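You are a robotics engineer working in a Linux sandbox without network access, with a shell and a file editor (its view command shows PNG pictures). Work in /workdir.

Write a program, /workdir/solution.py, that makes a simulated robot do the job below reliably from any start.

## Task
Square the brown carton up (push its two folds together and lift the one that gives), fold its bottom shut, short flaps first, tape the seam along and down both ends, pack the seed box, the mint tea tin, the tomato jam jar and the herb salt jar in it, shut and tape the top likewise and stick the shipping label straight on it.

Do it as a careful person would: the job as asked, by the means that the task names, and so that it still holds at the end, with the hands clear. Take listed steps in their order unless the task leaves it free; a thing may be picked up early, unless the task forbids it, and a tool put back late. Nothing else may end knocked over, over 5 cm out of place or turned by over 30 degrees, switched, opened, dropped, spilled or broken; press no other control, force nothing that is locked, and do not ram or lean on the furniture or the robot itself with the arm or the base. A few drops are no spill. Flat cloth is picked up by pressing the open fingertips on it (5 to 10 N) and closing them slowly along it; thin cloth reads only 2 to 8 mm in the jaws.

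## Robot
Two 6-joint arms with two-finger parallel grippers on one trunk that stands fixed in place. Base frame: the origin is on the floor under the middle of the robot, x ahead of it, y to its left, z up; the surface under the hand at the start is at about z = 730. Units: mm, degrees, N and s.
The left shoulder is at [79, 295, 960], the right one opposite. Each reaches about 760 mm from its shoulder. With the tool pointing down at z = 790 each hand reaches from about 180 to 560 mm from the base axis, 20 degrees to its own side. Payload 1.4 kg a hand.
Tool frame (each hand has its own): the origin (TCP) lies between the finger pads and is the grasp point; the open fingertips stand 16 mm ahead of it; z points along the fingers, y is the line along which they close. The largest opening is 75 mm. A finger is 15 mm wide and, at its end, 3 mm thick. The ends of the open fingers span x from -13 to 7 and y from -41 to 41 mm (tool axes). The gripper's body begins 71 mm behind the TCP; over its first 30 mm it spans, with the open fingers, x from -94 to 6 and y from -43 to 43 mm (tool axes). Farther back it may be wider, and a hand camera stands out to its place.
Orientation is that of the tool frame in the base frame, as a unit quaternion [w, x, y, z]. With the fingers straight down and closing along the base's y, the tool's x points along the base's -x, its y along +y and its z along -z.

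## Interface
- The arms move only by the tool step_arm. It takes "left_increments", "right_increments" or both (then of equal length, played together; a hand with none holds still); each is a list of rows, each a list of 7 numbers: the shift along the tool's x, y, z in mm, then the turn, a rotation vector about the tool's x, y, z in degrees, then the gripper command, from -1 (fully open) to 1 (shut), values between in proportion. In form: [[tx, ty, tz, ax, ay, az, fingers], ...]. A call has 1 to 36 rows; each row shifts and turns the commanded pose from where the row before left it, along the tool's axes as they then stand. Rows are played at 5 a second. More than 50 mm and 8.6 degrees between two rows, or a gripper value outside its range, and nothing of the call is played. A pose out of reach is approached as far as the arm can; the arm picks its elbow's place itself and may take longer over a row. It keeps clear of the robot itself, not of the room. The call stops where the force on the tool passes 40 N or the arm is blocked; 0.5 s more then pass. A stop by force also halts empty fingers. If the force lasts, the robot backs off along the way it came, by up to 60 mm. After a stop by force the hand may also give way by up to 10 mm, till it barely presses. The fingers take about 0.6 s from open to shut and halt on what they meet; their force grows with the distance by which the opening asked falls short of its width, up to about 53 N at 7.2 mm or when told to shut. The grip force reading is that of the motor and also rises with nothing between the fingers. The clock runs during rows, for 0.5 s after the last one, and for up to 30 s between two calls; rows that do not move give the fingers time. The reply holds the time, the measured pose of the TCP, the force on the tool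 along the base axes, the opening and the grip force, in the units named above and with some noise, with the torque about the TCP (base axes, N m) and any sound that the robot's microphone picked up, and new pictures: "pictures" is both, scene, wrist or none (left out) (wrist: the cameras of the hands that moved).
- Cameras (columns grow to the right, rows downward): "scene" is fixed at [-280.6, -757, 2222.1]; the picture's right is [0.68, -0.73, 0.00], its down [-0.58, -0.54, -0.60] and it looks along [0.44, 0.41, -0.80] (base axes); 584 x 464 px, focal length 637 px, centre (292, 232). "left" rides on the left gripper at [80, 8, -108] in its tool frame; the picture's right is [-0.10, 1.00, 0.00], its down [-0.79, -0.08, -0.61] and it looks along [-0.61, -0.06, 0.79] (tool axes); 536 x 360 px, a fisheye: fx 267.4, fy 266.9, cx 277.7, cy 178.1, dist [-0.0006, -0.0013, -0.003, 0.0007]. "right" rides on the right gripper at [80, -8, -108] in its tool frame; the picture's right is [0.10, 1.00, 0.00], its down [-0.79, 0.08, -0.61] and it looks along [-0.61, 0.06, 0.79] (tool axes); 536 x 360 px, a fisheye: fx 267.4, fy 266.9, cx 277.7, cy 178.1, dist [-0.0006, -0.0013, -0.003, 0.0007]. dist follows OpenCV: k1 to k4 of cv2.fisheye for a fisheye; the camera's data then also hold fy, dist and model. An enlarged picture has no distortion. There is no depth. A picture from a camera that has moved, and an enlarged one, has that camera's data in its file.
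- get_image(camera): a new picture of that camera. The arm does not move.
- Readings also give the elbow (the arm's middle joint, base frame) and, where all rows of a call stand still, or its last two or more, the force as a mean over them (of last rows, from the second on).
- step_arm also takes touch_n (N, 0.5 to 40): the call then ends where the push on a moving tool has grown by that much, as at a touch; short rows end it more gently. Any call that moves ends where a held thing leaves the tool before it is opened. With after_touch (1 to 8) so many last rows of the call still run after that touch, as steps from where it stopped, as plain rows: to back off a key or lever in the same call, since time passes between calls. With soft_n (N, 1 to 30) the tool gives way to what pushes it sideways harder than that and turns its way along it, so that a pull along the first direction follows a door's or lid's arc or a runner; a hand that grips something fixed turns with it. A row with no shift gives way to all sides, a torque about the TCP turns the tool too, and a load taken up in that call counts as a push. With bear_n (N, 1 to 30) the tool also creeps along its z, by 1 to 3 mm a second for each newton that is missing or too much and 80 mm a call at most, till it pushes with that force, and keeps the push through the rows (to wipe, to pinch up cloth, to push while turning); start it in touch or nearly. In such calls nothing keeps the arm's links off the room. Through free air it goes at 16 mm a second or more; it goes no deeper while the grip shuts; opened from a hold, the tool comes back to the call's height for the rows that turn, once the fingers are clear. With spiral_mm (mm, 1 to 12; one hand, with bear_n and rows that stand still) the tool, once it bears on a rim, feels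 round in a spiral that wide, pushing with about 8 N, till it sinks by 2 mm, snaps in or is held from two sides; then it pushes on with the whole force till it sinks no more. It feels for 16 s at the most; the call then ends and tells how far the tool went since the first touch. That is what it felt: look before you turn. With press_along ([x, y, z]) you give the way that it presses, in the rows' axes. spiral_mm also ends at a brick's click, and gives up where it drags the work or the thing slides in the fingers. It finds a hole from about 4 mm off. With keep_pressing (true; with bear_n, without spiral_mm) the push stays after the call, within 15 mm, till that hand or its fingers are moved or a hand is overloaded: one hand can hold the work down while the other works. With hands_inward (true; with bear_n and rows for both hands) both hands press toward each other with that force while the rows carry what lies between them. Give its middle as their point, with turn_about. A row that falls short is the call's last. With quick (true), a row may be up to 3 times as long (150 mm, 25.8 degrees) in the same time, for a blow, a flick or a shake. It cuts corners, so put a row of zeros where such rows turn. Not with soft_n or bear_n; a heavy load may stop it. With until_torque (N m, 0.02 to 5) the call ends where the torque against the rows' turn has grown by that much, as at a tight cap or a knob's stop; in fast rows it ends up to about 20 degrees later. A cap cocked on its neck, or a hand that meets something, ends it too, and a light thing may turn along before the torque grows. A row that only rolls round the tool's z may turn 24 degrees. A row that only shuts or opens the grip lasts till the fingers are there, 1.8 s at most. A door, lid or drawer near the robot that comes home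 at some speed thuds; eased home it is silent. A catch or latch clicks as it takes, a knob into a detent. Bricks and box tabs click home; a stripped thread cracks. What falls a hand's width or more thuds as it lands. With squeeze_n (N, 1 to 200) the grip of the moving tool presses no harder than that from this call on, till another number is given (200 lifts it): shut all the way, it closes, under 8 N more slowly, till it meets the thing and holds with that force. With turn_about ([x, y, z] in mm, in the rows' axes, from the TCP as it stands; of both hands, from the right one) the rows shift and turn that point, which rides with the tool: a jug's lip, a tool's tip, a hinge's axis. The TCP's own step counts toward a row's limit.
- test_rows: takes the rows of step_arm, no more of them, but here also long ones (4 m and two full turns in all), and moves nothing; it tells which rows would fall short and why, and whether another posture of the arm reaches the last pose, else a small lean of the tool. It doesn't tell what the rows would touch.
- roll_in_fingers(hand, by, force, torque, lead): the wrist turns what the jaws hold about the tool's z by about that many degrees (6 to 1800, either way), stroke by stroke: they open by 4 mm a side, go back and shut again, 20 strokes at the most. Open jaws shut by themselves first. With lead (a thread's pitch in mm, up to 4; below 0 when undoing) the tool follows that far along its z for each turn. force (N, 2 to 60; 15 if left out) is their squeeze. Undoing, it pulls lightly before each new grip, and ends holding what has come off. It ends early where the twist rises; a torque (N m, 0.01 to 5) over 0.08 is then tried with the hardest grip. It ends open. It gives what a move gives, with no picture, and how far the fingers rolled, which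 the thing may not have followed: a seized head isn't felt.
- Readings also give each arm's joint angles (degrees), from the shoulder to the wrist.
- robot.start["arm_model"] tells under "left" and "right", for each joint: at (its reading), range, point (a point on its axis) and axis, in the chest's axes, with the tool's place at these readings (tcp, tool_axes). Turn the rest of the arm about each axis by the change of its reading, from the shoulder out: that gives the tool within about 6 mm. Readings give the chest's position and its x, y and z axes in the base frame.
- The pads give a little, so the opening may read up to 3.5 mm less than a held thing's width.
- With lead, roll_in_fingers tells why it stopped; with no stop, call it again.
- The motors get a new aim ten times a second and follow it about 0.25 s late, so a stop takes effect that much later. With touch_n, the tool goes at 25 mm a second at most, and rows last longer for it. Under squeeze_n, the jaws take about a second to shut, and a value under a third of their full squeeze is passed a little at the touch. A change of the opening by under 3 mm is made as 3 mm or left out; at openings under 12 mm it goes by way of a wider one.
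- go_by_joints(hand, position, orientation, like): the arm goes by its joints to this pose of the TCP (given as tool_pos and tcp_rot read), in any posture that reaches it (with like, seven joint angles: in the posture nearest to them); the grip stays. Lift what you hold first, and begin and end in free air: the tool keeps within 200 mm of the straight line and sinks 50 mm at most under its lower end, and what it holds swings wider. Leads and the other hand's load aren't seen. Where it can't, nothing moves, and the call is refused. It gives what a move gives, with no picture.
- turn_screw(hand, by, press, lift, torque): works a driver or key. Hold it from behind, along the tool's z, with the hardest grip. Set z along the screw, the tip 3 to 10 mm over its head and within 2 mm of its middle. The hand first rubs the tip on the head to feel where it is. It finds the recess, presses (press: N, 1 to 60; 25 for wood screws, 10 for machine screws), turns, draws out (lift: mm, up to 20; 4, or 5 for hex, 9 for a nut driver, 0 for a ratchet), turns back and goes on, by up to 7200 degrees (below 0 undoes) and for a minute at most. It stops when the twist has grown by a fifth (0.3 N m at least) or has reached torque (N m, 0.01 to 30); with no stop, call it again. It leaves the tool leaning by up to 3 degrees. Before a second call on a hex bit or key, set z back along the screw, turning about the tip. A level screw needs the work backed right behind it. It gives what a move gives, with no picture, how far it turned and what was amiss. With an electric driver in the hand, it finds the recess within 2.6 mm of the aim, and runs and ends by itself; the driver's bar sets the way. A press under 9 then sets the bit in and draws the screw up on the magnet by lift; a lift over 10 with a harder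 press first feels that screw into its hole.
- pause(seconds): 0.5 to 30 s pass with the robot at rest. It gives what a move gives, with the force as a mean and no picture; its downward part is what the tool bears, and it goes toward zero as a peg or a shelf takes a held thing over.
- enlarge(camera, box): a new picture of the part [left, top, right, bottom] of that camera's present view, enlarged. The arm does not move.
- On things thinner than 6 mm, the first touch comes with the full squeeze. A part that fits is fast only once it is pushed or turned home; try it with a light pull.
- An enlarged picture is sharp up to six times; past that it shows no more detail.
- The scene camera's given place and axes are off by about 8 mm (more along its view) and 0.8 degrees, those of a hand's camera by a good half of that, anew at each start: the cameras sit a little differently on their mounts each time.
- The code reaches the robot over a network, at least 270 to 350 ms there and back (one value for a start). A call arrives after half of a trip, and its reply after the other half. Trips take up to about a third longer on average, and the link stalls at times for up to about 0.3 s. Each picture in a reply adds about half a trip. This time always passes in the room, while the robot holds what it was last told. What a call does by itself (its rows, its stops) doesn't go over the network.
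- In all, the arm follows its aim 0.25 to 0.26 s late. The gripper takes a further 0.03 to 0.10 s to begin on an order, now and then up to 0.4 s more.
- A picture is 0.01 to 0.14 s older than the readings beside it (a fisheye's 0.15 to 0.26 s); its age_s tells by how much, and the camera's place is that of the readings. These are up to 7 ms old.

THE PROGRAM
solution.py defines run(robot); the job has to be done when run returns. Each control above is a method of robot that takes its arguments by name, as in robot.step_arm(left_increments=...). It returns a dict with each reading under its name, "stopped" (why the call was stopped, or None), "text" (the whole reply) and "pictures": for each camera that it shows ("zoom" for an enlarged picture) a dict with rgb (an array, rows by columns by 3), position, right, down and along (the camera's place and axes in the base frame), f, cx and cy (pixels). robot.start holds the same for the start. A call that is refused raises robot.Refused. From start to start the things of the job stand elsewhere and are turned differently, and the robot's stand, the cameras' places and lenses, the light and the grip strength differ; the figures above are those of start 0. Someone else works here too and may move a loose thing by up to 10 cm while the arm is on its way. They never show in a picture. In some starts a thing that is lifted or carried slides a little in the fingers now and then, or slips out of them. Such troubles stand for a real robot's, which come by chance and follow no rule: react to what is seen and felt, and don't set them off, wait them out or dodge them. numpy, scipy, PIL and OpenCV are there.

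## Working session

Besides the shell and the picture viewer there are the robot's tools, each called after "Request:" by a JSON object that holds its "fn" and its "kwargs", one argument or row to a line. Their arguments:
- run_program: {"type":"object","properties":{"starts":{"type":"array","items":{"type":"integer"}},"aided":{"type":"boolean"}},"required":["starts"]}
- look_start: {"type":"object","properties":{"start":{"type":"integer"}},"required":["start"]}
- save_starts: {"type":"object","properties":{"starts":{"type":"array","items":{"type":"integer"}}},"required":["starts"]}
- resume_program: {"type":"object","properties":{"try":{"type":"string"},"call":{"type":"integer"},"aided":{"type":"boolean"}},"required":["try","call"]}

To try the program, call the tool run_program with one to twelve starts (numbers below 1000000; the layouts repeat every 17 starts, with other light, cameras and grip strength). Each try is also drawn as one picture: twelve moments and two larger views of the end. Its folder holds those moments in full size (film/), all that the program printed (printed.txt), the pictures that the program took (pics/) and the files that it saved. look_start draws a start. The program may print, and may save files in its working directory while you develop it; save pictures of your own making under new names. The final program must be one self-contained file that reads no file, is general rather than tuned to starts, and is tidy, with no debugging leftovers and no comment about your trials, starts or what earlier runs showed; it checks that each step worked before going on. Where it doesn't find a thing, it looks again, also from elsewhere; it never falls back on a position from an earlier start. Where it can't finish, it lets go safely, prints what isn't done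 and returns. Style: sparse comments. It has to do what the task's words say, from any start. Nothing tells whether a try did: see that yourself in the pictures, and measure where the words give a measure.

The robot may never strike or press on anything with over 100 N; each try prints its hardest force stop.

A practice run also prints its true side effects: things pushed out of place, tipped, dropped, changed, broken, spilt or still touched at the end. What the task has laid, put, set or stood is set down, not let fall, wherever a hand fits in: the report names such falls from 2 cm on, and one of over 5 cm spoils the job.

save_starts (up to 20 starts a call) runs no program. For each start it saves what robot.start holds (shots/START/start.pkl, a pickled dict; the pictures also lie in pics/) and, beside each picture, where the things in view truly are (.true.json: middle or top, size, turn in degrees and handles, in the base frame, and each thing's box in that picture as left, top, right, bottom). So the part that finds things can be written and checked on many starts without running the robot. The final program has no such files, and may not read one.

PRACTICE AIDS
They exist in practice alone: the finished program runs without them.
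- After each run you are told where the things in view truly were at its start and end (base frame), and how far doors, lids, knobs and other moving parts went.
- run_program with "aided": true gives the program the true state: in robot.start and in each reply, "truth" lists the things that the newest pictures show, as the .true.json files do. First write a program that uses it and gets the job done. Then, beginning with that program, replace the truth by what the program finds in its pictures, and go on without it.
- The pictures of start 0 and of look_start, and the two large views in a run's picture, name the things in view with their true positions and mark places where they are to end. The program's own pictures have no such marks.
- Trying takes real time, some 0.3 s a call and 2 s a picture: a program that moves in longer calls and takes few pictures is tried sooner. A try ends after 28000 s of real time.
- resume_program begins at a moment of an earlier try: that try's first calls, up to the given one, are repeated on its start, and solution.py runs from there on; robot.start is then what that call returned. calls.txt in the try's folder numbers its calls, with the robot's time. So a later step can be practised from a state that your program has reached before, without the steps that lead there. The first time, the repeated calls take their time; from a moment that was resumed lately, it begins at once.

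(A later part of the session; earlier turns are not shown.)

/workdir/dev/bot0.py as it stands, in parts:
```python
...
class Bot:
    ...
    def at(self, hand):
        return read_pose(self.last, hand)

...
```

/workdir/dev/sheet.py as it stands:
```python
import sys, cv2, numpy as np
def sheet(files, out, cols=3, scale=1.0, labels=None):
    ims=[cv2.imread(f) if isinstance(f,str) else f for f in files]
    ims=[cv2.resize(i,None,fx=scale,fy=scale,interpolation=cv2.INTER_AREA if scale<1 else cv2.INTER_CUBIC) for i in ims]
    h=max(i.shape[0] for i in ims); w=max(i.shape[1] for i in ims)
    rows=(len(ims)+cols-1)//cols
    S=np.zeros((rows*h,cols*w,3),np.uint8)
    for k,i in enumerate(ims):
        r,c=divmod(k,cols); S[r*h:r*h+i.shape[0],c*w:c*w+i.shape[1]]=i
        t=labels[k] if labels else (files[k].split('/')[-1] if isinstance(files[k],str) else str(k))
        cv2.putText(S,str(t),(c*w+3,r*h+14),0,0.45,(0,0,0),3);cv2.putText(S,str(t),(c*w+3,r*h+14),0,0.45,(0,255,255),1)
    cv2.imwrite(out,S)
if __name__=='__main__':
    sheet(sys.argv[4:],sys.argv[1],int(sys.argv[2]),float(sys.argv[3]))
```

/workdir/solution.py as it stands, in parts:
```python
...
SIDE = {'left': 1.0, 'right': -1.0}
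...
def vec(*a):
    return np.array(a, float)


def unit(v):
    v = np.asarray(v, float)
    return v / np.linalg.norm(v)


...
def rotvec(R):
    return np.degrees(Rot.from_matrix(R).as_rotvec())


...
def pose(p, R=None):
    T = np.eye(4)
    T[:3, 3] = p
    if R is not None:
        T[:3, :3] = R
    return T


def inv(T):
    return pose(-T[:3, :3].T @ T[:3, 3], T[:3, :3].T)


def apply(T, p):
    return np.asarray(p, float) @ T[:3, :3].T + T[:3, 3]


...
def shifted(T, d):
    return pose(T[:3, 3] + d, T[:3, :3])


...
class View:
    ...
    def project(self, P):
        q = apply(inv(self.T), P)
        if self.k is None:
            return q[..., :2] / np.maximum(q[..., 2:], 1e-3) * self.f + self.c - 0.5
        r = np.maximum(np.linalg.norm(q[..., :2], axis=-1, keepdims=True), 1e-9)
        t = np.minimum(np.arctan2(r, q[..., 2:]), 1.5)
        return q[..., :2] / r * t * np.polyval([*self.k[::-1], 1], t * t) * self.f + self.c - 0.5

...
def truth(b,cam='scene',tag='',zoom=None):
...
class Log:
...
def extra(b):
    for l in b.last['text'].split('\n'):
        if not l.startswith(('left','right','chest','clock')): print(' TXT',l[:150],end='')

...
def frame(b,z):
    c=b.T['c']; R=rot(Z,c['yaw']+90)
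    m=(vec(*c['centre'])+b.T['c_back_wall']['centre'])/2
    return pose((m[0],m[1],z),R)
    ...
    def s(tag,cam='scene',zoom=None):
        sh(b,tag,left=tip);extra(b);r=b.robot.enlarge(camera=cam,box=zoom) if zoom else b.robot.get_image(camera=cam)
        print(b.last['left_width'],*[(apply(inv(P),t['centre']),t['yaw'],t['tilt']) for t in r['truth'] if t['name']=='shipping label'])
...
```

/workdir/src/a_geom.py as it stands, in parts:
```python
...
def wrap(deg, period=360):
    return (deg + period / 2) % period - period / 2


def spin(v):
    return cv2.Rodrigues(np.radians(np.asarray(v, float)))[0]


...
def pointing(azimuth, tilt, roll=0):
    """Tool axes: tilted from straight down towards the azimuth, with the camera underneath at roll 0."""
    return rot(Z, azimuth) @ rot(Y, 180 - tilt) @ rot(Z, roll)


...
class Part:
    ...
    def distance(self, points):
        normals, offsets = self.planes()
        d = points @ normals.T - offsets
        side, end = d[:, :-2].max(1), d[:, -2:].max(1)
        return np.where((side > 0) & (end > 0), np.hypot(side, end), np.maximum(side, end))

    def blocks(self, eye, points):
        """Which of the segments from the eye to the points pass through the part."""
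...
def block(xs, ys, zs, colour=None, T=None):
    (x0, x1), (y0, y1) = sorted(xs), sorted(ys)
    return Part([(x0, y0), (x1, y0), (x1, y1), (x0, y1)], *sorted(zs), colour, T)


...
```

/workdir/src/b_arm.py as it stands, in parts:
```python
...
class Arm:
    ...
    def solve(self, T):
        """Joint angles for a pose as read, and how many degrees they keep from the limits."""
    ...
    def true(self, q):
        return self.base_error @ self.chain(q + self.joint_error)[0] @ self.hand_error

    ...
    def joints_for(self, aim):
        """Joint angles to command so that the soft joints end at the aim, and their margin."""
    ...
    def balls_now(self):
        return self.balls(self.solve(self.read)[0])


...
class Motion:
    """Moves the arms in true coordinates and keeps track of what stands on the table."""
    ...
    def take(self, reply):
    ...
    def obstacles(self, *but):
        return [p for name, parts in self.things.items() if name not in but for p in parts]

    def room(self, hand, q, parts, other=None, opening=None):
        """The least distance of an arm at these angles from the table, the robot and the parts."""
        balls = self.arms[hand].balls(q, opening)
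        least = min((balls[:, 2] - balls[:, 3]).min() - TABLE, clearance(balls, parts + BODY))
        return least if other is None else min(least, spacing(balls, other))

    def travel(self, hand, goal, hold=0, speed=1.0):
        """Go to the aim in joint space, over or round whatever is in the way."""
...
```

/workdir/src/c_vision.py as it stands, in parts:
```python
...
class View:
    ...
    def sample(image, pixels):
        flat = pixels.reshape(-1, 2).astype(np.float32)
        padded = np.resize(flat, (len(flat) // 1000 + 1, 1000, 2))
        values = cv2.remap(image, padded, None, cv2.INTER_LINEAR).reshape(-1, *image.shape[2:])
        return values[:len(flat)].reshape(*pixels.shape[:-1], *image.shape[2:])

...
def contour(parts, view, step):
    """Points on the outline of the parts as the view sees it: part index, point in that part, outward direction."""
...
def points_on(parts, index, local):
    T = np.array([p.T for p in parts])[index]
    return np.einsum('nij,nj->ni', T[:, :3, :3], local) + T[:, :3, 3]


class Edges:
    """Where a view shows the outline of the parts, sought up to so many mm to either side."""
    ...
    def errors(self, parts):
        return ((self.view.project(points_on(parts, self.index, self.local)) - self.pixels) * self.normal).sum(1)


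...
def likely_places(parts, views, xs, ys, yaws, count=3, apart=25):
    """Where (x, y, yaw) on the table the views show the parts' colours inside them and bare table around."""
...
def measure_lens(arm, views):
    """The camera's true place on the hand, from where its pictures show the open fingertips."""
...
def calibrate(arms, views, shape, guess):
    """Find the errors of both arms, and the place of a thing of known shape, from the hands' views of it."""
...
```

View /workdir/dev/v/a.png

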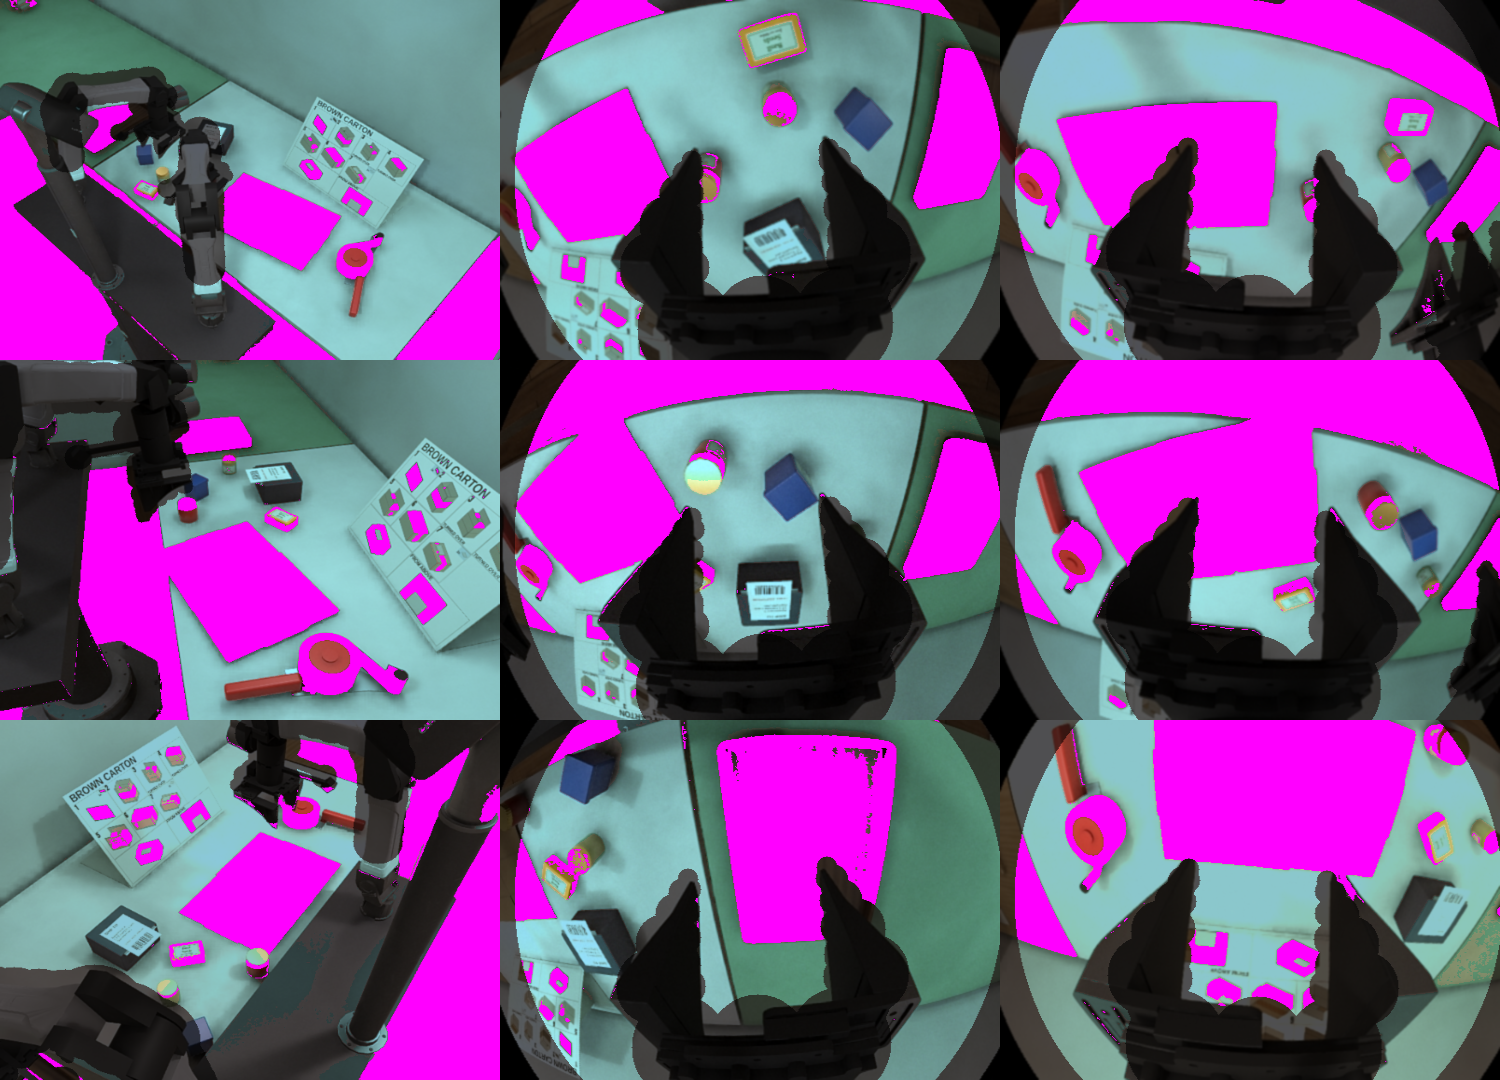

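```bash
cd /workdir/src; cat > e_look.py <<'E'
# ---------------------------------------------------------------- looking

def grid(xs, ys, z=TABLE):
    return np.array([(x, y, z) for x in xs for y in ys], float)


class Looking(Motion):
    def __init__(self, robot):
        super().__init__(robot)
        self.dice = np.random.default_rng(0)
        pictures = robot.start['pictures']
        self.blank = {}
        for h, arm in self.arms.items():
            arm.mount = inv(arm.read) @ View(pictures[h]).T
            self.blank[h] = View(pictures[h], arm, arm.balls_now())

    def view(self, camera, picture=None):
        picture = picture or self.robot.get_image(camera=camera)['pictures'][camera]
        return View(picture, self.arms.get(camera), np.vstack([arm.balls_now() for arm in self.arms.values()]))

    def park(self, *hands):
        for h in hands:
            q = vec(-12, -12, 100, 75, 90, 0)
            if abs(self.arms[h].solve(self.arms[h].cmd)[0] - q).max() > 3:
                self.travel(h, self.arms[h].true(q))

    def viewpoints(self, hand, points, distance):
        """Free postures from which the hand's camera sees some of the points, and which it sees."""
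        arm, blank, middle = self.arms[hand], self.blank[hand], points.mean(0)
        parts, other = self.obstacles(), self.arms[OTHER[hand]].balls_now()
        bearing = np.degrees(np.arctan2(*(middle - arm.base[:3, 3])[1::-1]))
        found = []
        for _ in range(1500):
            turn, tilt, roll, u, v, away = self.dice.uniform((-75, -15, -115, -0.5, -0.5, distance[0]), (75, 65, 115, 0.5, 0.1, distance[1]))
            T = pose(R=pointing(bearing + turn, tilt, roll))
            ray = (T @ arm.mount)[:3, :3] @ unit((u, v, 1))
            T = shifted(T, middle - ray * away - (T @ arm.mount)[:3, 3])
            q, margin = arm.joints_for(T)
            if ray[2] < -0.35 and margin > 6 and self.room(hand, q, parts, other) > 35:
                blank.T = T @ arm.mount
                sees = blank.sample(blank.seen, blank.project(points)) > 0.9
                for part in parts:
                    sees &= (part.distance(points) < 0) | ~part.blocks(blank.T[:3, 3], points)
                found.append((q, sees))
                if len(found) == 120:
                    break
        return found

    def look(self, hand, points, count=1, distance=(240, 380), variety=0.15):
        """Pictures of the points from several sides."""
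        arm, options = self.arms[hand], self.viewpoints(hand, points, distance)
        here, chosen, wanted = arm.solve(arm.cmd)[0], [], np.ones(len(points))

        def worth(option):
            q, sees = option
            new = min([np.linalg.norm(q - c) for c in chosen], default=0)
            return (sees * wanted).sum() / wanted.sum() + variety * new / 100 - 0.1 * np.linalg.norm(q - here) / 100 * (not chosen)

        for _ in range(min(count, len(options))):
            q, sees = max(options, key=worth)
            options = [o for o in options if o[0] is not q]
            chosen.append(q)
            wanted *= np.where(sees, 0.6, 1)
        views = []
        while chosen:
            here = chosen.pop(int(np.argmin([abs(q - here).max() for q in chosen])))
            self.travel(hand, arm.true(here), hold=2)
            views.append(self.view(hand))
        return views

    def survey(self):
        """Find the flat carton, calibrate both arms on it and look at what stands around it."""
        views = [self.view(c, p) for c, p in self.robot.start['pictures'].items()]
        guess = likely_places(FLAT, views, range(200, 620, 15), range(-330, 80, 15), range(-40, 41, 8))[0]
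        self.things['unknown'] = [block((130, 1200), (-900, 900), (TABLE, 825)), block((guess[0] + 260, 1200), (-900, 200), (TABLE, 1100))]
        C, views = frame(*guess), {}
        rim = apply(C, [(x, y, 15) for x in np.linspace(-130, 130, 5) for y in np.linspace(-275, 115, 7) if abs(x) == 130 or abs(y + 80) == 195])
        self.park('left')
        views['right'] = self.look('right', rim, 7, (250, 400), 0.5)
        views['right'] += self.look('right', grid(guess[0] + np.arange(-130, 200, 50), guess[1] - np.arange(300, 560, 50)), 2)
        self.park('right')
        views['left'] = self.look('left', rim, 7, (250, 400), 0.5)
        views['left'] += self.look('left', grid(guess[0] + np.arange(-150, 260, 50), guess[1] + np.arange(130, 500, 50)), 3, (280, 420))
        return views, guess


E
cat > ../dev/wrap.py <<'E'

# ---- development wrapper
import pickle, time, sys, copy, traceback
np.set_printoptions(precision=1, suppress=True, linewidth=170)
class Log:
    def __init__(s, robot):
        s.r, s.start, s.Refused, s.L, s.truth = robot, robot.start, robot.Refused, [], {}
        s.note(robot.start)
    def note(s, r):
        for t in r.get('truth', []): s.truth[t['name']] = {**t, 'n': len(s.L)}
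    def __getattr__(s, n):
        def f(**k):
            r = getattr(s.r, n)(**k); s.L.append((n, k, r)); s.note(r); return r
        return f
E
cat > ../dev/build.sh <<'E'
# build.sh [extra.py]: development build; 'final' builds the clean program
cd /workdir
if [ "$1" = final ]; then cat src/*.py > solution.py; else cat src/*.py dev/wrap.py $1 > solution.py; fi
python3 -m pyflakes solution.py 2>/dev/null | grep -v "redefinition\|imported but" ; python3 -c "import ast;ast.parse(open('solution.py').read())"
E
cat > /tmp/t.py <<'E'
def run(robot):
    g=Log(robot); j=Looking(g); t=time.time()
    try:
        views,guess=j.survey(); print(guess,time.time()-t)
    finally: pickle.dump((robot.start,g.L),open('log.pkl','wb'))
E
sh ../dev/build.sh /tmp/t.py
cat > /tmp/dry2.py <<'E'
exec(open('/workdir/solution.py').read())
import os; os.chdir('/tmp')
class Fake:
    Refused=Exception
    def __init__(s,n):
        s.start=pickle.load(open(f'/workdir/shots/{n}/start.pkl','rb')); m=Motion(s); s.T={h:a.read for h,a in m.arms.items()}; s.m=m; s.rows=0
        s.mount={h:inv(s.T[h])@View(s.start['pictures'][h]).T for h in SIDE}
    def step_arm(s,**k):
        r=dict(s.start)
        for h in SIDE:
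            for row in k.get(h+'_increments',[]):
                assert np.linalg.norm(row[:3])<=50 and np.linalg.norm(row[3:6])<=8.6
                s.T[h]=s.T[h]@pose(row[:3],spin(row[3:6])); s.rows+=1
                assert s.m.arms[h].solve(s.T[h])[1]>-0.5,(h,s.m.arms[h].solve(s.T[h]))
            v=np.radians(rotvec(s.T[h][:3,:3])); a=np.linalg.norm(v); r[h+'_tcp_rot']=[np.cos(a/2),*unit(v)*np.sin(a/2)]; r[h+'_tool_pos']=s.T[h][:3,3]
        return r
    def get_image(s,camera):
        p=dict(s.start['pictures'][camera]); T=s.T[camera]@s.mount[camera]; p.update(position=T[:3,3],right=T[:3,0],along=T[:3,2]); return {'pictures':{camera:p}}
for n in map(int,sys.argv[1:]):
    f=Fake(n); run(f); print(n,'rows',f.rows)
E
python3 /tmp/dry2.py 0 2 13 10
```

```text
[455. -90.   8.] 6.451326847076416
0 rows 341
[ 500. -165.   -8.] 4.637283563613892
2 rows 327
[ 290. -135.   24.] 4.07280158996582
13 rows 329
[ 350. -210.    0.] 3.2499260902404785
10 rows 292
```

Request:
{"fn": "run_program", "kwargs": {
  "starts": [4,2,6,10,13,15],
  "aided": true
}}

```text
start 4: the program ran to its end; ended at 99 s after 40 calls; force stops 0; side effects: none; picture: runs/060_start4/film.png
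truly, at the start (base frame, mm): brown carton middle [410.0, -137.0, 732.0], turned -90.0 degrees; seed box middle [415.0, 60.0, 745.0], turned -82.0 degrees; brown carton inside top [365.0, -137.0, 813.0], turned -90.0 degrees; mint tea tin middle [280.0, 249.0, 762.0], turned 134.0 degrees; tomato jam jar middle [281.0, 71.0, 761.0], turned -89.0 degrees; herb salt jar middle [371.0, 170.0, 759.0], turned 123.0 degrees; shipping label middle [545.0, 128.0, 805.0], turned -90.0 degrees; brown carton left bottom flap middle [323.0, -102.0, 738.0], turned to 0.0 degrees (shut 90.0, open 0.0); brown carton front bottom flap middle [319.0, -137.0, 732.0], turned to 0.0 degrees (shut 90.0, open 0.0); brown carton left wall middle [410.0, -102.0, 738.0], turned to 2.0 degrees (shut 90.0, open 0.0); brown carton back bottom flap middle [319.0, -297.0, 741.0], turned to 0.0 degrees (shut 90.0, open 0.0); brown carton left top flap middle [497.0, -102.0, 738.0], turned to 0.0 degrees (shut 90.0, open 0.0); brown carton back wall middle [410.0, -297.0, 741.0], turned to 178.0 degrees (shut 90.0, open 0.0); brown carton front top flap middle [501.0, -137.0, 732.0], turned to 0.0 degrees (shut 90.0, open 0.0); brown carton right bottom flap middle [323.0, -332.0, 735.0], turned to -0.0 degrees (shut 90.0, open 0.0); brown carton right wall middle [410.0, -332.0, 735.0], turned to 2.0 degrees (shut 90.0, open 0.0)
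truly, at the end (base frame, mm): brown carton middle [410.0, -137.0, 732.0], turned -90.0 degrees; seed box middle [415.0, 60.0, 745.0], turned -82.0 degrees; brown carton inside top [365.0, -137.0, 813.0], turned -90.0 degrees; mint tea tin middle [280.0, 249.0, 762.0], turned 134.0 degrees; tomato jam jar middle [281.0, 71.0, 761.0], turned -89.0 degrees; herb salt jar middle [371.0, 170.0, 759.0], turned 123.0 degrees; shipping label middle [545.0, 128.0, 805.0], turned -90.0 degrees; label feeder middle [571.0, 128.0, 767.0], turned -90.0 degrees; brown carton back bottom flap middle [319.0, -297.0, 741.0], turned to 0.0 degrees (shut 90.0, open 0.0); brown carton right bottom flap middle [323.0, -332.0, 735.0], turned to -0.0 degrees (shut 90.0, open 0.0); brown carton back wall middle [410.0, -297.0, 741.0], turned to 178.0 degrees (shut 90.0, open 0.0); brown carton right wall middle [410.0, -332.0, 735.0], turned to 2.0 degrees (shut 90.0, open 0.0); brown carton left top flap middle [497.0, -102.0, 738.0], turned to 0.0 degrees (shut 90.0, open 0.0); brown carton left wall middle [410.0, -102.0, 738.0], turned to 2.0 degrees (shut 90.0, open 0.0); brown carton back top flap middle [501.0, -297.0, 741.0], turned to 0.0 degrees (shut 90.0, open 0.0); brown carton right top flap middle [498.0, -332.0, 735.0], turned to -0.0 degrees (shut 90.0, open 0.0)
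truly, parts that move: brown carton left bottom flap turns from 90 (shut) to 0 (open) degrees: 0 at the start, 0 to 0 on the way, 0 at the end; brown carton front bottom flap turns from 90 (shut) to 0 (open) degrees: 0 at the start, 0 to 0 on the way, 0 at the end; brown carton left wall turns from 90 (shut) to 0 (open) degrees: 2 at the start, 2 to 2 on the way, 2 at the end; brown carton back bottom flap turns from 90 (shut) to 0 (open) degrees: 0 at the start, 0 to 0 on the way, 0 at the end; brown carton left top flap turns from 90 (shut) to 0 (open) degrees: 0 at the start, 0 to 0 on the way, 0 at the end; brown carton back wall turns from 90 (shut) to 0 (open) degrees: 178 at the start, 178 to 178 on the way, 178 at the end; brown carton front top flap turns from 90 (shut) to 0 (open) degrees: 0 at the start, 0 to 0 on the way, 0 at the end; brown carton right bottom flap turns from 90 (shut) to 0 (open) degrees: -0 at the start, -0 to -0 on the way, -0 at the end
[ 410. -135.    0.] 179.88266587257385

start 2: the program ran to its end; ended at 95 s after 40 calls; force stops 0; side effects: none; picture: runs/060_start2/film.png
truly, at the start (base frame, mm): brown carton middle [514.0, -158.0, 732.0], turned -96.0 degrees; seed box middle [716.0, -10.0, 745.0], turned 98.0 degrees; brown carton inside top [470.0, -154.0, 813.0], turned -96.0 degrees; mint tea tin middle [402.0, 155.0, 762.0], turned 0.0 degrees; tomato jam jar middle [510.0, 41.0, 761.0], turned 177.0 degrees; herb salt jar middle [521.0, 170.0, 759.0], turned 111.0 degrees; shipping label middle [698.0, 141.0, 805.0], turned -116.0 degrees; brown carton left bottom flap middle [431.0, -114.0, 738.0], turned to 0.0 degrees (shut 90.0, open 0.0); brown carton front bottom flap middle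 [424.0, -149.0, 732.0], turned to 0.0 degrees (shut 90.0, open 0.0); brown carton back bottom flap middle [407.0, -308.0, 741.0], turned to 0.0 degrees (shut 90.0, open 0.0); brown carton left wall middle [518.0, -123.0, 738.0], turned to 2.0 degrees (shut 90.0, open 0.0); wooden tray middle [530.0, 546.0, 747.0], turned -90.0 degrees; brown carton right bottom flap middle [408.0, -343.0, 735.0], turned to -0.0 degrees (shut 90.0, open 0.0); brown carton back wall middle [498.0, -317.0, 741.0], turned to 178.0 degrees (shut 90.0, open 0.0); brown carton right wall middle [495.0, -352.0, 735.0], turned to 2.0 degrees (shut 90.0, open 0.0); brown carton left top flap middle [605.0, -132.0, 738.0], turned to 0.0 degrees (shut 90.0, open 0.0)
truly, at the end (base frame, mm): brown carton middle [514.0, -158.0, 732.0], turned -96.0 degrees; seed box middle [716.0, -10.0, 745.0], turned 98.0 degrees; brown carton inside top [470.0, -154.0, 813.0], turned -96.0 degrees; mint tea tin middle [402.0, 155.0, 762.0], turned 0.0 degrees; tomato jam jar middle [510.0, 41.0, 761.0], turned 177.0 degrees; herb salt jar middle [521.0, 170.0, 759.0], turned 111.0 degrees; shipping label middle [698.0, 141.0, 805.0], turned -116.0 degrees; label feeder middle [721.0, 129.0, 767.0], turned -116.0 degrees; brown carton left wall middle [518.0, -123.0, 738.0], turned to 2.0 degrees (shut 90.0, open 0.0); brown carton left top flap middle [605.0, -132.0, 738.0], turned to 0.0 degrees (shut 90.0, open 0.0); brown carton left bottom flap middle [431.0, -114.0, 738.0], turned to 0.0 degrees (shut 90.0, open 0.0); brown carton front top flap middle [605.0, -167.0, 732.0], turned to 0.0 degrees (shut 90.0, open 0.0); brown carton back bottom flap middle [407.0, -308.0, 741.0], turned to 0.0 degrees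 (shut 90.0, open 0.0); brown carton front bottom flap middle [424.0, -149.0, 732.0], turned to 0.0 degrees (shut 90.0, open 0.0); brown carton right bottom flap middle [408.0, -343.0, 735.0], turned to -0.0 degrees (shut 90.0, open 0.0); brown carton back wall middle [498.0, -317.0, 741.0], turned to 178.0 degrees (shut 90.0, open 0.0)
truly, parts that move: brown carton left bottom flap turns from 90 (shut) to 0 (open) degrees: 0 at the start, 0 to 0 on the way, 0 at the end; brown carton front bottom flap turns from 90 (shut) to 0 (open) degrees: 0 at the start, 0 to 0 on the way, 0 at the end; brown carton back bottom flap turns from 90 (shut) to 0 (open) degrees: 0 at the start, 0 to 0 on the way, 0 at the end; brown carton left wall turns from 90 (shut) to 0 (open) degrees: 2 at the start, 2 to 2 on the way, 2 at the end; brown carton right bottom flap turns from 90 (shut) to 0 (open) degrees: -0 at the start, -0 to -0 on the way, -0 at the end; brown carton back wall turns from 90 (shut) to 0 (open) degrees: 178 at the start, 178 to 178 on the way, 178 at the end; brown carton right wall turns from 90 (shut) to 0 (open) degrees: 2 at the start, 2 to 2 on the way, 2 at the end; brown carton left top flap turns from 90 (shut) to 0 (open) degrees: 0 at the start, 0 to 0 on the way, 0 at the end
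[ 500. -165.   -8.] 188.05436778068542

start 6: the program ran to its end; ended at 93 s after 40 calls; force stops 0; side effects: none; picture: runs/060_start6/film.png
truly, at the start (base frame, mm): brown carton middle [468.0, -92.0, 732.0], turned -74.0 degrees; seed box middle [647.0, 27.0, 745.0], turned 126.0 degrees; brown carton inside top [425.0, -105.0, 813.0], turned -74.0 degrees; mint tea tin middle [450.0, 219.0, 762.0], turned -144.0 degrees; tomato jam jar middle [411.0, 108.0, 761.0], turned -159.0 degrees; herb salt jar middle [570.0, 338.0, 759.0], turned -17.0 degrees; shipping label middle [651.0, 180.0, 805.0], turned -92.0 degrees; brown carton left bottom flap middle [374.0, -84.0, 738.0], turned to 0.0 degrees (shut 90.0, open 0.0); brown carton front bottom flap middle [380.0, -118.0, 732.0], turned to 0.0 degrees (shut 90.0, open 0.0); brown carton left wall middle [458.0, -59.0, 738.0], turned to 2.0 degrees (shut 90.0, open 0.0); brown carton back bottom flap middle [426.0, -272.0, 741.0], turned to 0.0 degrees (shut 90.0, open 0.0); brown carton left top flap middle [542.0, -34.0, 738.0], turned to 0.0 degrees (shut 90.0, open 0.0); brown carton front top flap middle [556.0, -67.0, 732.0], turned to 0.0 degrees (shut 90.0, open 0.0); brown carton back wall middle [513.0, -246.0, 741.0], turned to 178.0 degrees (shut 90.0, open 0.0); brown carton right bottom flap middle [439.0, -304.0, 735.0], turned to -0.0 degrees (shut 90.0, open 0.0); brown carton right wall middle [523.0, -280.0, 735.0], turned to 2.0 degrees (shut 90.0, open 0.0)
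truly, at the end (base frame, mm): brown carton middle [468.0, -92.0, 732.0], turned -74.0 degrees; seed box middle [647.0, 27.0, 745.0], turned 126.0 degrees; brown carton inside top [425.0, -105.0, 813.0], turned -74.0 degrees; mint tea tin middle [450.0, 219.0, 762.0], turned -144.0 degrees; tomato jam jar middle [411.0, 108.0, 761.0], turned -159.0 degrees; herb salt jar middle [570.0, 338.0, 759.0], turned -17.0 degrees; shipping label middle [651.0, 180.0, 805.0], turned -92.0 degrees; label feeder middle [677.0, 180.0, 767.0], turned -92.0 degrees; brown carton left top flap middle [542.0, -34.0, 738.0], turned to 0.0 degrees (shut 90.0, open 0.0); brown carton back bottom flap middle [426.0, -272.0, 741.0], turned to 0.0 degrees (shut 90.0, open 0.0); brown carton right bottom flap middle [439.0, -304.0, 735.0], turned to -0.0 degrees (shut 90.0, open 0.0); brown carton left wall middle [458.0, -59.0, 738.0], turned to 2.0 degrees (shut 90.0, open 0.0); brown carton front top flap middle [556.0, -67.0, 732.0], turned to 0.0 degrees (shut 90.0, open 0.0); brown carton back wall middle [513.0, -246.0, 741.0], turned to 178.0 degrees (shut 90.0, open 0.0); brown carton right wall middle [523.0, -280.0, 735.0], turned to 2.0 degrees (shut 90.0, open 0.0); wooden tray middle [530.0, 596.0, 747.0], turned -90.0 degrees
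truly, parts that move: brown carton left bottom flap turns from 90 (shut) to 0 (open) degrees: 0 at the start, 0 to 0 on the way, 0 at the end; brown carton front bottom flap turns from 90 (shut) to 0 (open) degrees: 0 at the start, 0 to 0 on the way, 0 at the end; brown carton left wall turns from 90 (shut) to 0 (open) degrees: 2 at the start, 2 to 2 on the way, 2 at the end; brown carton back bottom flap turns from 90 (shut) to 0 (open) degrees: 0 at the start, 0 to 0 on the way, 0 at the end; brown carton left top flap turns from 90 (shut) to 0 (open) degrees: 0 at the start, 0 to 0 on the way, 0 at the end; brown carton front top flap turns from 90 (shut) to 0 (open) degrees: 0 at the start, 0 to 0 on the way, 0 at the end; brown carton back wall turns from 90 (shut) to 0 (open) degrees: 178 at the start, 178 to 178 on the way, 178 at the end; brown carton right bottom flap turns from 90 (shut) to 0 (open) degrees: -0 at the start, -0 to -0 on the way, -0 at the end
[440. -75.  16.] 180.08895587921143

start 10: the program ran to its end; ended at 88 s after 40 calls; force stops 0; side effects: none; picture: runs/060_start10/film.png
truly, at the start (base frame, mm): brown carton middle [360.0, -237.0, 732.0], turned -90.0 degrees; seed box middle [383.0, -24.0, 745.0], turned -135.0 degrees; brown carton inside top [315.0, -237.0, 813.0], turned -90.0 degrees; mint tea tin middle [226.0, 143.0, 762.0], turned 56.0 degrees; tomato jam jar middle [228.0, -81.0, 761.0], turned 12.0 degrees; herb salt jar middle [342.0, 90.0, 759.0], turned 73.0 degrees; shipping label middle [495.0, 28.0, 805.0], turned -90.0 degrees; wooden tray middle [380.0, 446.0, 747.0], turned -90.0 degrees; brown carton back wall middle [360.0, -397.0, 741.0], turned to 178.0 degrees (shut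 90.0, open 0.0); brown carton back bottom flap middle [269.0, -397.0, 741.0], turned to 0.0 degrees (shut 90.0, open 0.0); brown carton front bottom flap middle [269.0, -237.0, 732.0], turned to 0.0 degrees (shut 90.0, open 0.0); brown carton back top flap middle [451.0, -397.0, 741.0], turned to 0.0 degrees (shut 90.0, open 0.0); brown carton left wall middle [360.0, -202.0, 738.0], turned to 2.0 degrees (shut 90.0, open 0.0); brown carton left bottom flap middle [273.0, -202.0, 738.0], turned to 0.0 degrees (shut 90.0, open 0.0); brown carton front top flap middle [451.0, -237.0, 732.0], turned to 0.0 degrees (shut 90.0, open 0.0); brown carton left top flap middle [447.0, -202.0, 738.0], turned to 0.0 degrees (shut 90.0, open 0.0)
truly, at the end (base frame, mm): brown carton middle [360.0, -237.0, 732.0], turned -90.0 degrees; seed box middle [383.0, -24.0, 745.0], turned -135.0 degrees; brown carton inside top [315.0, -237.0, 813.0], turned -90.0 degrees; mint tea tin middle [226.0, 143.0, 762.0], turned 56.0 degrees; tomato jam jar middle [228.0, -81.0, 761.0], turned 12.0 degrees; herb salt jar middle [342.0, 90.0, 759.0], turned 73.0 degrees; shipping label middle [495.0, 28.0, 805.0], turned -90.0 degrees; wooden tray middle [380.0, 446.0, 747.0], turned -90.0 degrees; label feeder middle [521.0, 28.0, 767.0], turned -90.0 degrees; brown carton back bottom flap middle [269.0, -397.0, 741.0], turned to 0.0 degrees (shut 90.0, open 0.0); brown carton back wall middle [360.0, -397.0, 741.0], turned to 178.0 degrees (shut 90.0, open 0.0); brown carton front bottom flap middle [269.0, -237.0, 732.0], turned to 0.0 degrees (shut 90.0, open 0.0); brown carton left bottom flap middle [273.0, -202.0, 738.0], turned to 0.0 degrees (shut 90.0, open 0.0); brown carton back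 top flap middle [451.0, -397.0, 741.0], turned to 0.0 degrees (shut 90.0, open 0.0); brown carton left wall middle [360.0, -202.0, 738.0], turned to 2.0 degrees (shut 90.0, open 0.0); brown carton front top flap middle [451.0, -237.0, 732.0], turned to 0.0 degrees (shut 90.0, open 0.0)
truly, parts that move: brown carton back wall turns from 90 (shut) to 0 (open) degrees: 178 at the start, 178 to 178 on the way, 178 at the end; brown carton back bottom flap turns from 90 (shut) to 0 (open) degrees: 0 at the start, 0 to 0 on the way, 0 at the end; brown carton front bottom flap turns from 90 (shut) to 0 (open) degrees: 0 at the start, 0 to 0 on the way, 0 at the end; brown carton back top flap turns from 90 (shut) to 0 (open) degrees: 0 at the start, 0 to 0 on the way, 0 at the end; brown carton left wall turns from 90 (shut) to 0 (open) degrees: 2 at the start, 2 to 2 on the way, 2 at the end; brown carton left bottom flap turns from 90 (shut) to 0 (open) degrees: 0 at the start, 0 to 0 on the way, 0 at the end; brown carton front top flap turns from 90 (shut) to 0 (open) degrees: 0 at the start, 0 to 0 on the way, 0 at the end; brown carton left top flap turns from 90 (shut) to 0 (open) degrees: 0 at the start, 0 to 0 on the way, 0 at the end
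[ 350. -210.    0.] 172.05185437202454

start 13: the program ran to its end; ended at 100 s after 40 calls; force stops 0; side effects: none; picture: runs/060_start13/film.png
truly, at the start (base frame, mm): brown carton middle [255.0, -105.0, 732.0], turned -61.0 degrees; seed box middle [259.0, 257.0, 745.0], turned -159.0 degrees; brown carton inside top [216.0, -127.0, 813.0], turned -61.0 degrees; mint tea tin middle [321.0, 99.0, 762.0], turned -31.0 degrees; tomato jam jar middle [213.0, 96.0, 761.0], turned -127.0 degrees; herb salt jar middle [389.0, 279.0, 759.0], turned 81.0 degrees; shipping label middle [452.0, 114.0, 805.0], turned -80.0 degrees; brown carton left top flap middle [315.0, -32.0, 738.0], turned to 0.0 degrees (shut 90.0, open 0.0); brown carton front top flap middle [335.0, -61.0, 732.0], turned to 0.0 degrees (shut 90.0, open 0.0); brown carton left wall middle [238.0, -74.0, 738.0], turned to 2.0 degrees (shut 90.0, open 0.0); label feeder middle [478.0, 118.0, 767.0], turned -80.0 degrees; brown carton back top flap middle [413.0, -201.0, 741.0], turned to 0.0 degrees (shut 90.0, open 0.0); brown carton back wall middle [333.0, -245.0, 741.0], turned to 178.0 degrees (shut 90.0, open 0.0); brown carton left bottom flap middle [162.0, -117.0, 738.0], turned to 0.0 degrees (shut 90.0, open 0.0); brown carton front bottom flap middle [175.0, -149.0, 732.0], turned to 0.0 degrees (shut 90.0, open 0.0); brown carton back bottom flap middle [253.0, -289.0, 741.0], turned to 0.0 degrees (shut 90.0, open 0.0)
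truly, at the end (base frame, mm): brown carton middle [255.0, -105.0, 732.0], turned -61.0 degrees; seed box middle [259.0, 257.0, 745.0], turned -159.0 degrees; brown carton inside top [216.0, -127.0, 813.0], turned -61.0 degrees; mint tea tin middle [321.0, 99.0, 762.0], turned -31.0 degrees; tomato jam jar middle [213.0, 96.0, 761.0], turned -127.0 degrees; herb salt jar middle [389.0, 279.0, 759.0], turned 81.0 degrees; shipping label middle [452.0, 114.0, 805.0], turned -80.0 degrees; brown carton left top flap middle [315.0, -32.0, 738.0], turned to 0.0 degrees (shut 90.0, open 0.0); brown carton left wall middle [238.0, -74.0, 738.0], turned to 2.0 degrees (shut 90.0, open 0.0); brown carton front top flap middle [335.0, -61.0, 732.0], turned to 0.0 degrees (shut 90.0, open 0.0); brown carton left bottom flap middle [162.0, -117.0, 738.0], turned to 0.0 degrees (shut 90.0, open 0.0); label feeder middle [478.0, 118.0, 767.0], turned -80.0 degrees; brown carton front bottom flap middle [175.0, -149.0, 732.0], turned to 0.0 degrees (shut 90.0, open 0.0); brown carton back bottom flap middle [253.0, -289.0, 741.0], turned to 0.0 degrees (shut 90.0, open 0.0); brown carton back wall middle [333.0, -245.0, 741.0], turned to 178.0 degrees (shut 90.0, open 0.0); brown carton back top flap middle [413.0, -201.0, 741.0], turned to 0.0 degrees (shut 90.0, open 0.0)
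truly, parts that move: brown carton left top flap turns from 90 (shut) to 0 (open) degrees: 0 at the start, 0 to 0 on the way, 0 at the end; brown carton front top flap turns from 90 (shut) to 0 (open) degrees: 0 at the start, 0 to 0 on the way, 0 at the end; brown carton left wall turns from 90 (shut) to 0 (open) degrees: 2 at the start, 2 to 2 on the way, 2 at the end; brown carton back top flap turns from 90 (shut) to 0 (open) degrees: 0 at the start, 0 to 0 on the way, 0 at the end; brown carton back wall turns from 90 (shut) to 0 (open) degrees: 178 at the start, 178 to 178 on the way, 178 at the end; brown carton left bottom flap turns from 90 (shut) to 0 (open) degrees: 0 at the start, 0 to 0 on the way, 0 at the end; brown carton front bottom flap turns from 90 (shut) to 0 (open) degrees: 0 at the start, 0 to 0 on the way, 0 at the end; brown carton back bottom flap turns from 90 (shut) to 0 (open) degrees: 0 at the start, 0 to 0 on the way, 0 at the end
[ 290. -135.   24.] 184.2871401309967

start 15: the program ran to its end; ended at 82 s after 40 calls; force stops 0; side effects: none; picture: runs/060_start15/film.png
truly, at the start (base frame, mm): brown carton middle [397.0, -143.0, 732.0], turned -57.0 degrees; seed box middle [391.0, 76.0, 745.0], turned 82.0 degrees; brown carton inside top [360.0, -168.0, 813.0], turned -57.0 degrees; mint tea tin middle [397.0, 258.0, 762.0], turned 37.0 degrees; tomato jam jar middle [311.0, 126.0, 761.0], turned -21.0 degrees; herb salt jar middle [379.0, 349.0, 759.0], turned 39.0 degrees; shipping label middle [582.0, 162.0, 805.0], turned -95.0 degrees; brown carton left bottom flap middle [305.0, -161.0, 738.0], turned to 0.0 degrees (shut 90.0, open 0.0); brown carton left wall middle [378.0, -114.0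, 738.0], turned to 2.0 degrees (shut 90.0, open 0.0); brown carton front bottom flap middle [320.0, -193.0, 732.0], turned to 0.0 degrees (shut 90.0, open 0.0); brown carton left top flap middle [451.0, -66.0, 738.0], turned to 0.0 degrees (shut 90.0, open 0.0); brown carton front top flap middle [474.0, -94.0, 732.0], turned to 0.0 degrees (shut 90.0, open 0.0); brown carton back bottom flap middle [407.0, -327.0, 741.0], turned to 0.0 degrees (shut 90.0, open 0.0); brown carton back wall middle [484.0, -278.0, 741.0], turned to 178.0 degrees (shut 90.0, open 0.0); brown carton right bottom flap middle [430.0, -355.0, 735.0], turned to -0.0 degrees (shut 90.0, open 0.0); brown carton back top flap middle [561.0, -228.0, 741.0], turned to 0.0 degrees (shut 90.0, open 0.0)
truly, at the end (base frame, mm): brown carton middle [397.0, -143.0, 732.0], turned -57.0 degrees; seed box middle [391.0, 76.0, 745.0], turned 82.0 degrees; brown carton inside top [360.0, -168.0, 813.0], turned -57.0 degrees; mint tea tin middle [397.0, 258.0, 762.0], turned 37.0 degrees; tomato jam jar middle [311.0, 126.0, 761.0], turned -21.0 degrees; herb salt jar middle [379.0, 349.0, 759.0], turned 39.0 degrees; shipping label middle [582.0, 162.0, 805.0], turned -95.0 degrees; label feeder middle [608.0, 160.0, 767.0], turned -95.0 degrees; brown carton left top flap middle [451.0, -66.0, 738.0], turned to 0.0 degrees (shut 90.0, open 0.0); brown carton front top flap middle [474.0, -94.0, 732.0], turned to 0.0 degrees (shut 90.0, open 0.0); brown carton left wall middle [378.0, -114.0, 738.0], turned to 2.0 degrees (shut 90.0, open 0.0); brown carton back bottom flap middle [407.0, -327.0, 741.0], turned to 0.0 degrees (shut 90.0, open 0.0); brown carton right bottom flap middle [430.0, -355.0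, 735.0], turned to -0.0 degrees (shut 90.0, open 0.0); brown carton front bottom flap middle [320.0, -193.0, 732.0], turned to 0.0 degrees (shut 90.0, open 0.0); leaflet middle [754.0, -135.0, 863.0], turned -88.0 degrees; brown carton left bottom flap middle [305.0, -161.0, 738.0], turned to 0.0 degrees (shut 90.0, open 0.0)
truly, parts that move: brown carton left bottom flap turns from 90 (shut) to 0 (open) degrees: 0 at the start, 0 to 0 on the way, 0 at the end; brown carton left wall turns from 90 (shut) to 0 (open) degrees: 2 at the start, 2 to 2 on the way, 2 at the end; brown carton front bottom flap turns from 90 (shut) to 0 (open) degrees: 0 at the start, 0 to 0 on the way, 0 at the end; brown carton left top flap turns from 90 (shut) to 0 (open) degrees: 0 at the start, 0 to 0 on the way, 0 at the end; brown carton front top flap turns from 90 (shut) to 0 (open) degrees: 0 at the start, 0 to 0 on the way, 0 at the end; brown carton back bottom flap turns from 90 (shut) to 0 (open) degrees: 0 at the start, 0 to 0 on the way, 0 at the end; brown carton back wall turns from 90 (shut) to 0 (open) degrees: 178 at the start, 178 to 178 on the way, 178 at the end; brown carton right bottom flap turns from 90 (shut) to 0 (open) degrees: -0 at the start, -0 to -0 on the way, -0 at the end
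[ 410. -150.   32.] 166.06447887420654
```

```bash
cd /workdir
cat > dev/off.py <<'E'
import glob
exec(''.join(open(f).read() for f in sorted(glob.glob('/workdir/src/*.py'))))
import pickle,sys,time; sys.path.insert(0,'/workdir/dev')
from sheet import sheet
np.set_printoptions(precision=1,suppress=True,linewidth=170)
class R_: pass
def load(run):
    r=R_(); r.start,L=pickle.load(open(f'/workdir/runs/{run}/log.pkl','rb')); j=Looking(r); V=[]; T={t['name']:t for t in r.start.get('truth',[])}
    for n,k,rep in L:
        T.update({t['name']:t for t in rep.get('truth',[])})
        if n=='step_arm':
            j.take(rep)
            for h in SIDE:
                if h+'_increments' in k: j.arms[h].opening=(1-k[h+'_increments'][-1][6])*37.5
        elif n=='get_image':
            V.append(j.view(k['camera'],rep['pictures'][k['camera']])); V[-1].truth={t['name']:t for t in rep.get('truth',[])}
    return j,V,T
def draw(v,shapes,around='plain',scale=1):
    im=np.ascontiguousarray((v.image*210).clip(0,255).astype(np.uint8)[...,::-1]); im=cv2.resize(im,None,fx=scale,fy=scale,interpolation=cv2.INTER_CUBIC)
    for parts in shapes:
        i,l,o=contour(parts,v,5)
        for p in v.project(points_on(parts,i,l)): cv2.circle(im,((p+.5)*scale).astype(int).tolist(),0,(0,0,255),1)
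        for p in Edges(parts,v,5,10,around).pixels: cv2.circle(im,((p+.5)*scale).astype(int).tolist(),1,(0,255,0),-1)
    return im
E
cat > /tmp/c3.py <<'E'
exec(open('/workdir/dev/off.py').read())
for s in (4,2,6,10,13,15):
    j,V,T=load(f'060_start{s}'); t=time.time()
    for a in j.arms.values(): measure_lens(a,[v for v in V if v.arm is a])
    g=likely_places(FLAT,V,range(200,620,15),range(-330,80,15),range(-40,41,8))[0]
    f=calibrate([j.left,j.right],V,at(FLAT),g); c=T['brown carton']
    E=[Edges(at(FLAT)(f.values),v,4,10) for v in V]; e=np.concatenate([x.errors(at(FLAT)(f.values)) for x in E])
    print(s,g,f.values,c['centre'][:2],c['yaw']+90,'q %.2f n %d mad %.2f bias %.2f t %.1f'%(f.quality,f.points,1.48*np.median(abs(e)),np.median(e),time.time()-t))
    for a in j.arms.values(): print('   ',a.name[0],a.lens,a.errors)
    pickle.dump({h:(a.errors,a.lens) for h,a in j.arms.items()},open(f'/tmp/cal{s}.pkl','wb'))
    if s==6: sheet([draw(v,[at(FLAT)(f.values)]) for v in V],'/workdir/dev/v/a.png',5,0.65)
E
python3 /tmp/c3.py
```

```text
4 [ 395. -135.    0.] [ 408.7 -136.3   -0.6] [410.0, -137.0] 0.0 q 0.85 n 1682 mad 0.92 bias -0.04 t 6.0
    l [4.6 2.5 0.2] [-0.4 -0.4  5.1  0.5 -1.2 -0.1  1.1  1.5  0.  -2.3  1.2  0.3  1.1 -1.4 -4.5 -0.5 -0.5 -2. ]
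    r [ 6.9  4.2 -5.5] [ 0.4  0.4 -3.4  0.7 -1.  -0.1 -0.6  0.8  0.8 -0.5  0.   0.3 -1.9  1.7 -5.4 -0.1  0.   3.3]
2 [ 515. -165.   -8.] [ 518.  -139.6   -3.5] [514.0, -158.0] -6.0 q 0.86 n 1893 mad 0.94 bias -0.03 t 4.9
    l [ 4.8  4.4 -4.3] [ 0.4 -0.7  1.5  0.6 -0.8  0.1 -2.1  0.5  0.7  2.4 -0.1  0.3  0.3 -1.5 -4.7  0.2  0.1 -2.3]
    r [ 0.3 -4.7 -2.5] [-0.4  0.7 -8.5  0.8 -0.9  0.1  1.9  0.6 -1.  -1.   0.4 -0.3 -1.6 -1.1 -2.5  0.1 -0.2 -1.9]
6 [455. -90.  16.] [472.7 -95.8  16. ] [468.0, -92.0] 16.0 q 0.81 n 1755 mad 1.02 bias -0.06 t 6.6
    l [-3.8  3.4  1.7] [-0.4  0.1  1.8 -0.3 -1.3 -0.1  0.7  2.2 -0.9 -2.2  0.6  0.3 -3.4 -1.4 -3.6  0.  -0.5 -1.5]
    r [-4.4 -3.3  1.2] [ 0.4 -0.1  0.8  0.8 -1.3 -0.1 -0.5  1.3  1.8 -3.5  0.1 -0.1 -1.3  1.  -5.8  0.3 -0.2 -1.1]
10 [ 350. -255.    0.] [ 362.1 -222.3    2.4] [360.0, -237.0] 0.0 q 0.85 n 1881 mad 1.01 bias -0.09 t 6.9
    l [5.4 0.4 2.9] [-5.3  0.6  2.8 -0.7 -2.2  0.1 -2.3  3.3  0.3  2.6 -1.   0.1 -3.   0.3 -4.2 -0.2  0.1 -0.3]
    r [-11.1  -1.7  10.9] [-0.1  0.4 -5.4  1.2 -1.3  0.1  2.9 -0.1  1.4 -2.8  2.5  0.3 -2.9  0.8 -6.7  0.2  0.2  1.4]
13 [ 260. -105.   24.] [254.5 -98.3  29.5] [255.0, -105.0] 29.0 q 0.68 n 1329 mad 0.92 bias -0.06 t 8.1
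    l [ 7.5 -3.8 -1.3] [-0.2 -4.1  0.5 -0.6 -1.5 -0.1  0.2  2.7 -0.4  0.4  2.2 -0.4 -2.3  4.3 -5.7 -0.1  0.   4.4]
    r [ 1.3  2.4 -2.4] [ 0.2  4.1  1.3  0.3 -1.  -0.1 -0.2  0.8  2.  -2.8 -1.8 -0.  -1.4  1.1 -6.3  0.5 -0.  -0.3]
15 [ 395. -150.   32.] [ 395.3 -136.3   33.8] [397.0, -143.0] 33.0 q 0.82 n 1784 mad 0.88 bias 0.01 t 7.4
    l [-6.3  3.1  9.7] [ 0.4 -1.2 -0.4  0.2 -0.7  0.1 -0.4  1.5 -0.5  1.8  0.6 -0.1  0.   0.  -6.7 -0.5 -0.1  0.5]
    r [-1.  -1.9  2.4] [-0.4  1.2 -2.6  0.6 -0.5  0.1  1.   0.3  0.5 -1.3  1.7  0.4  0.2  3.6 -1.7  0.3 -0.7  3. ]
```

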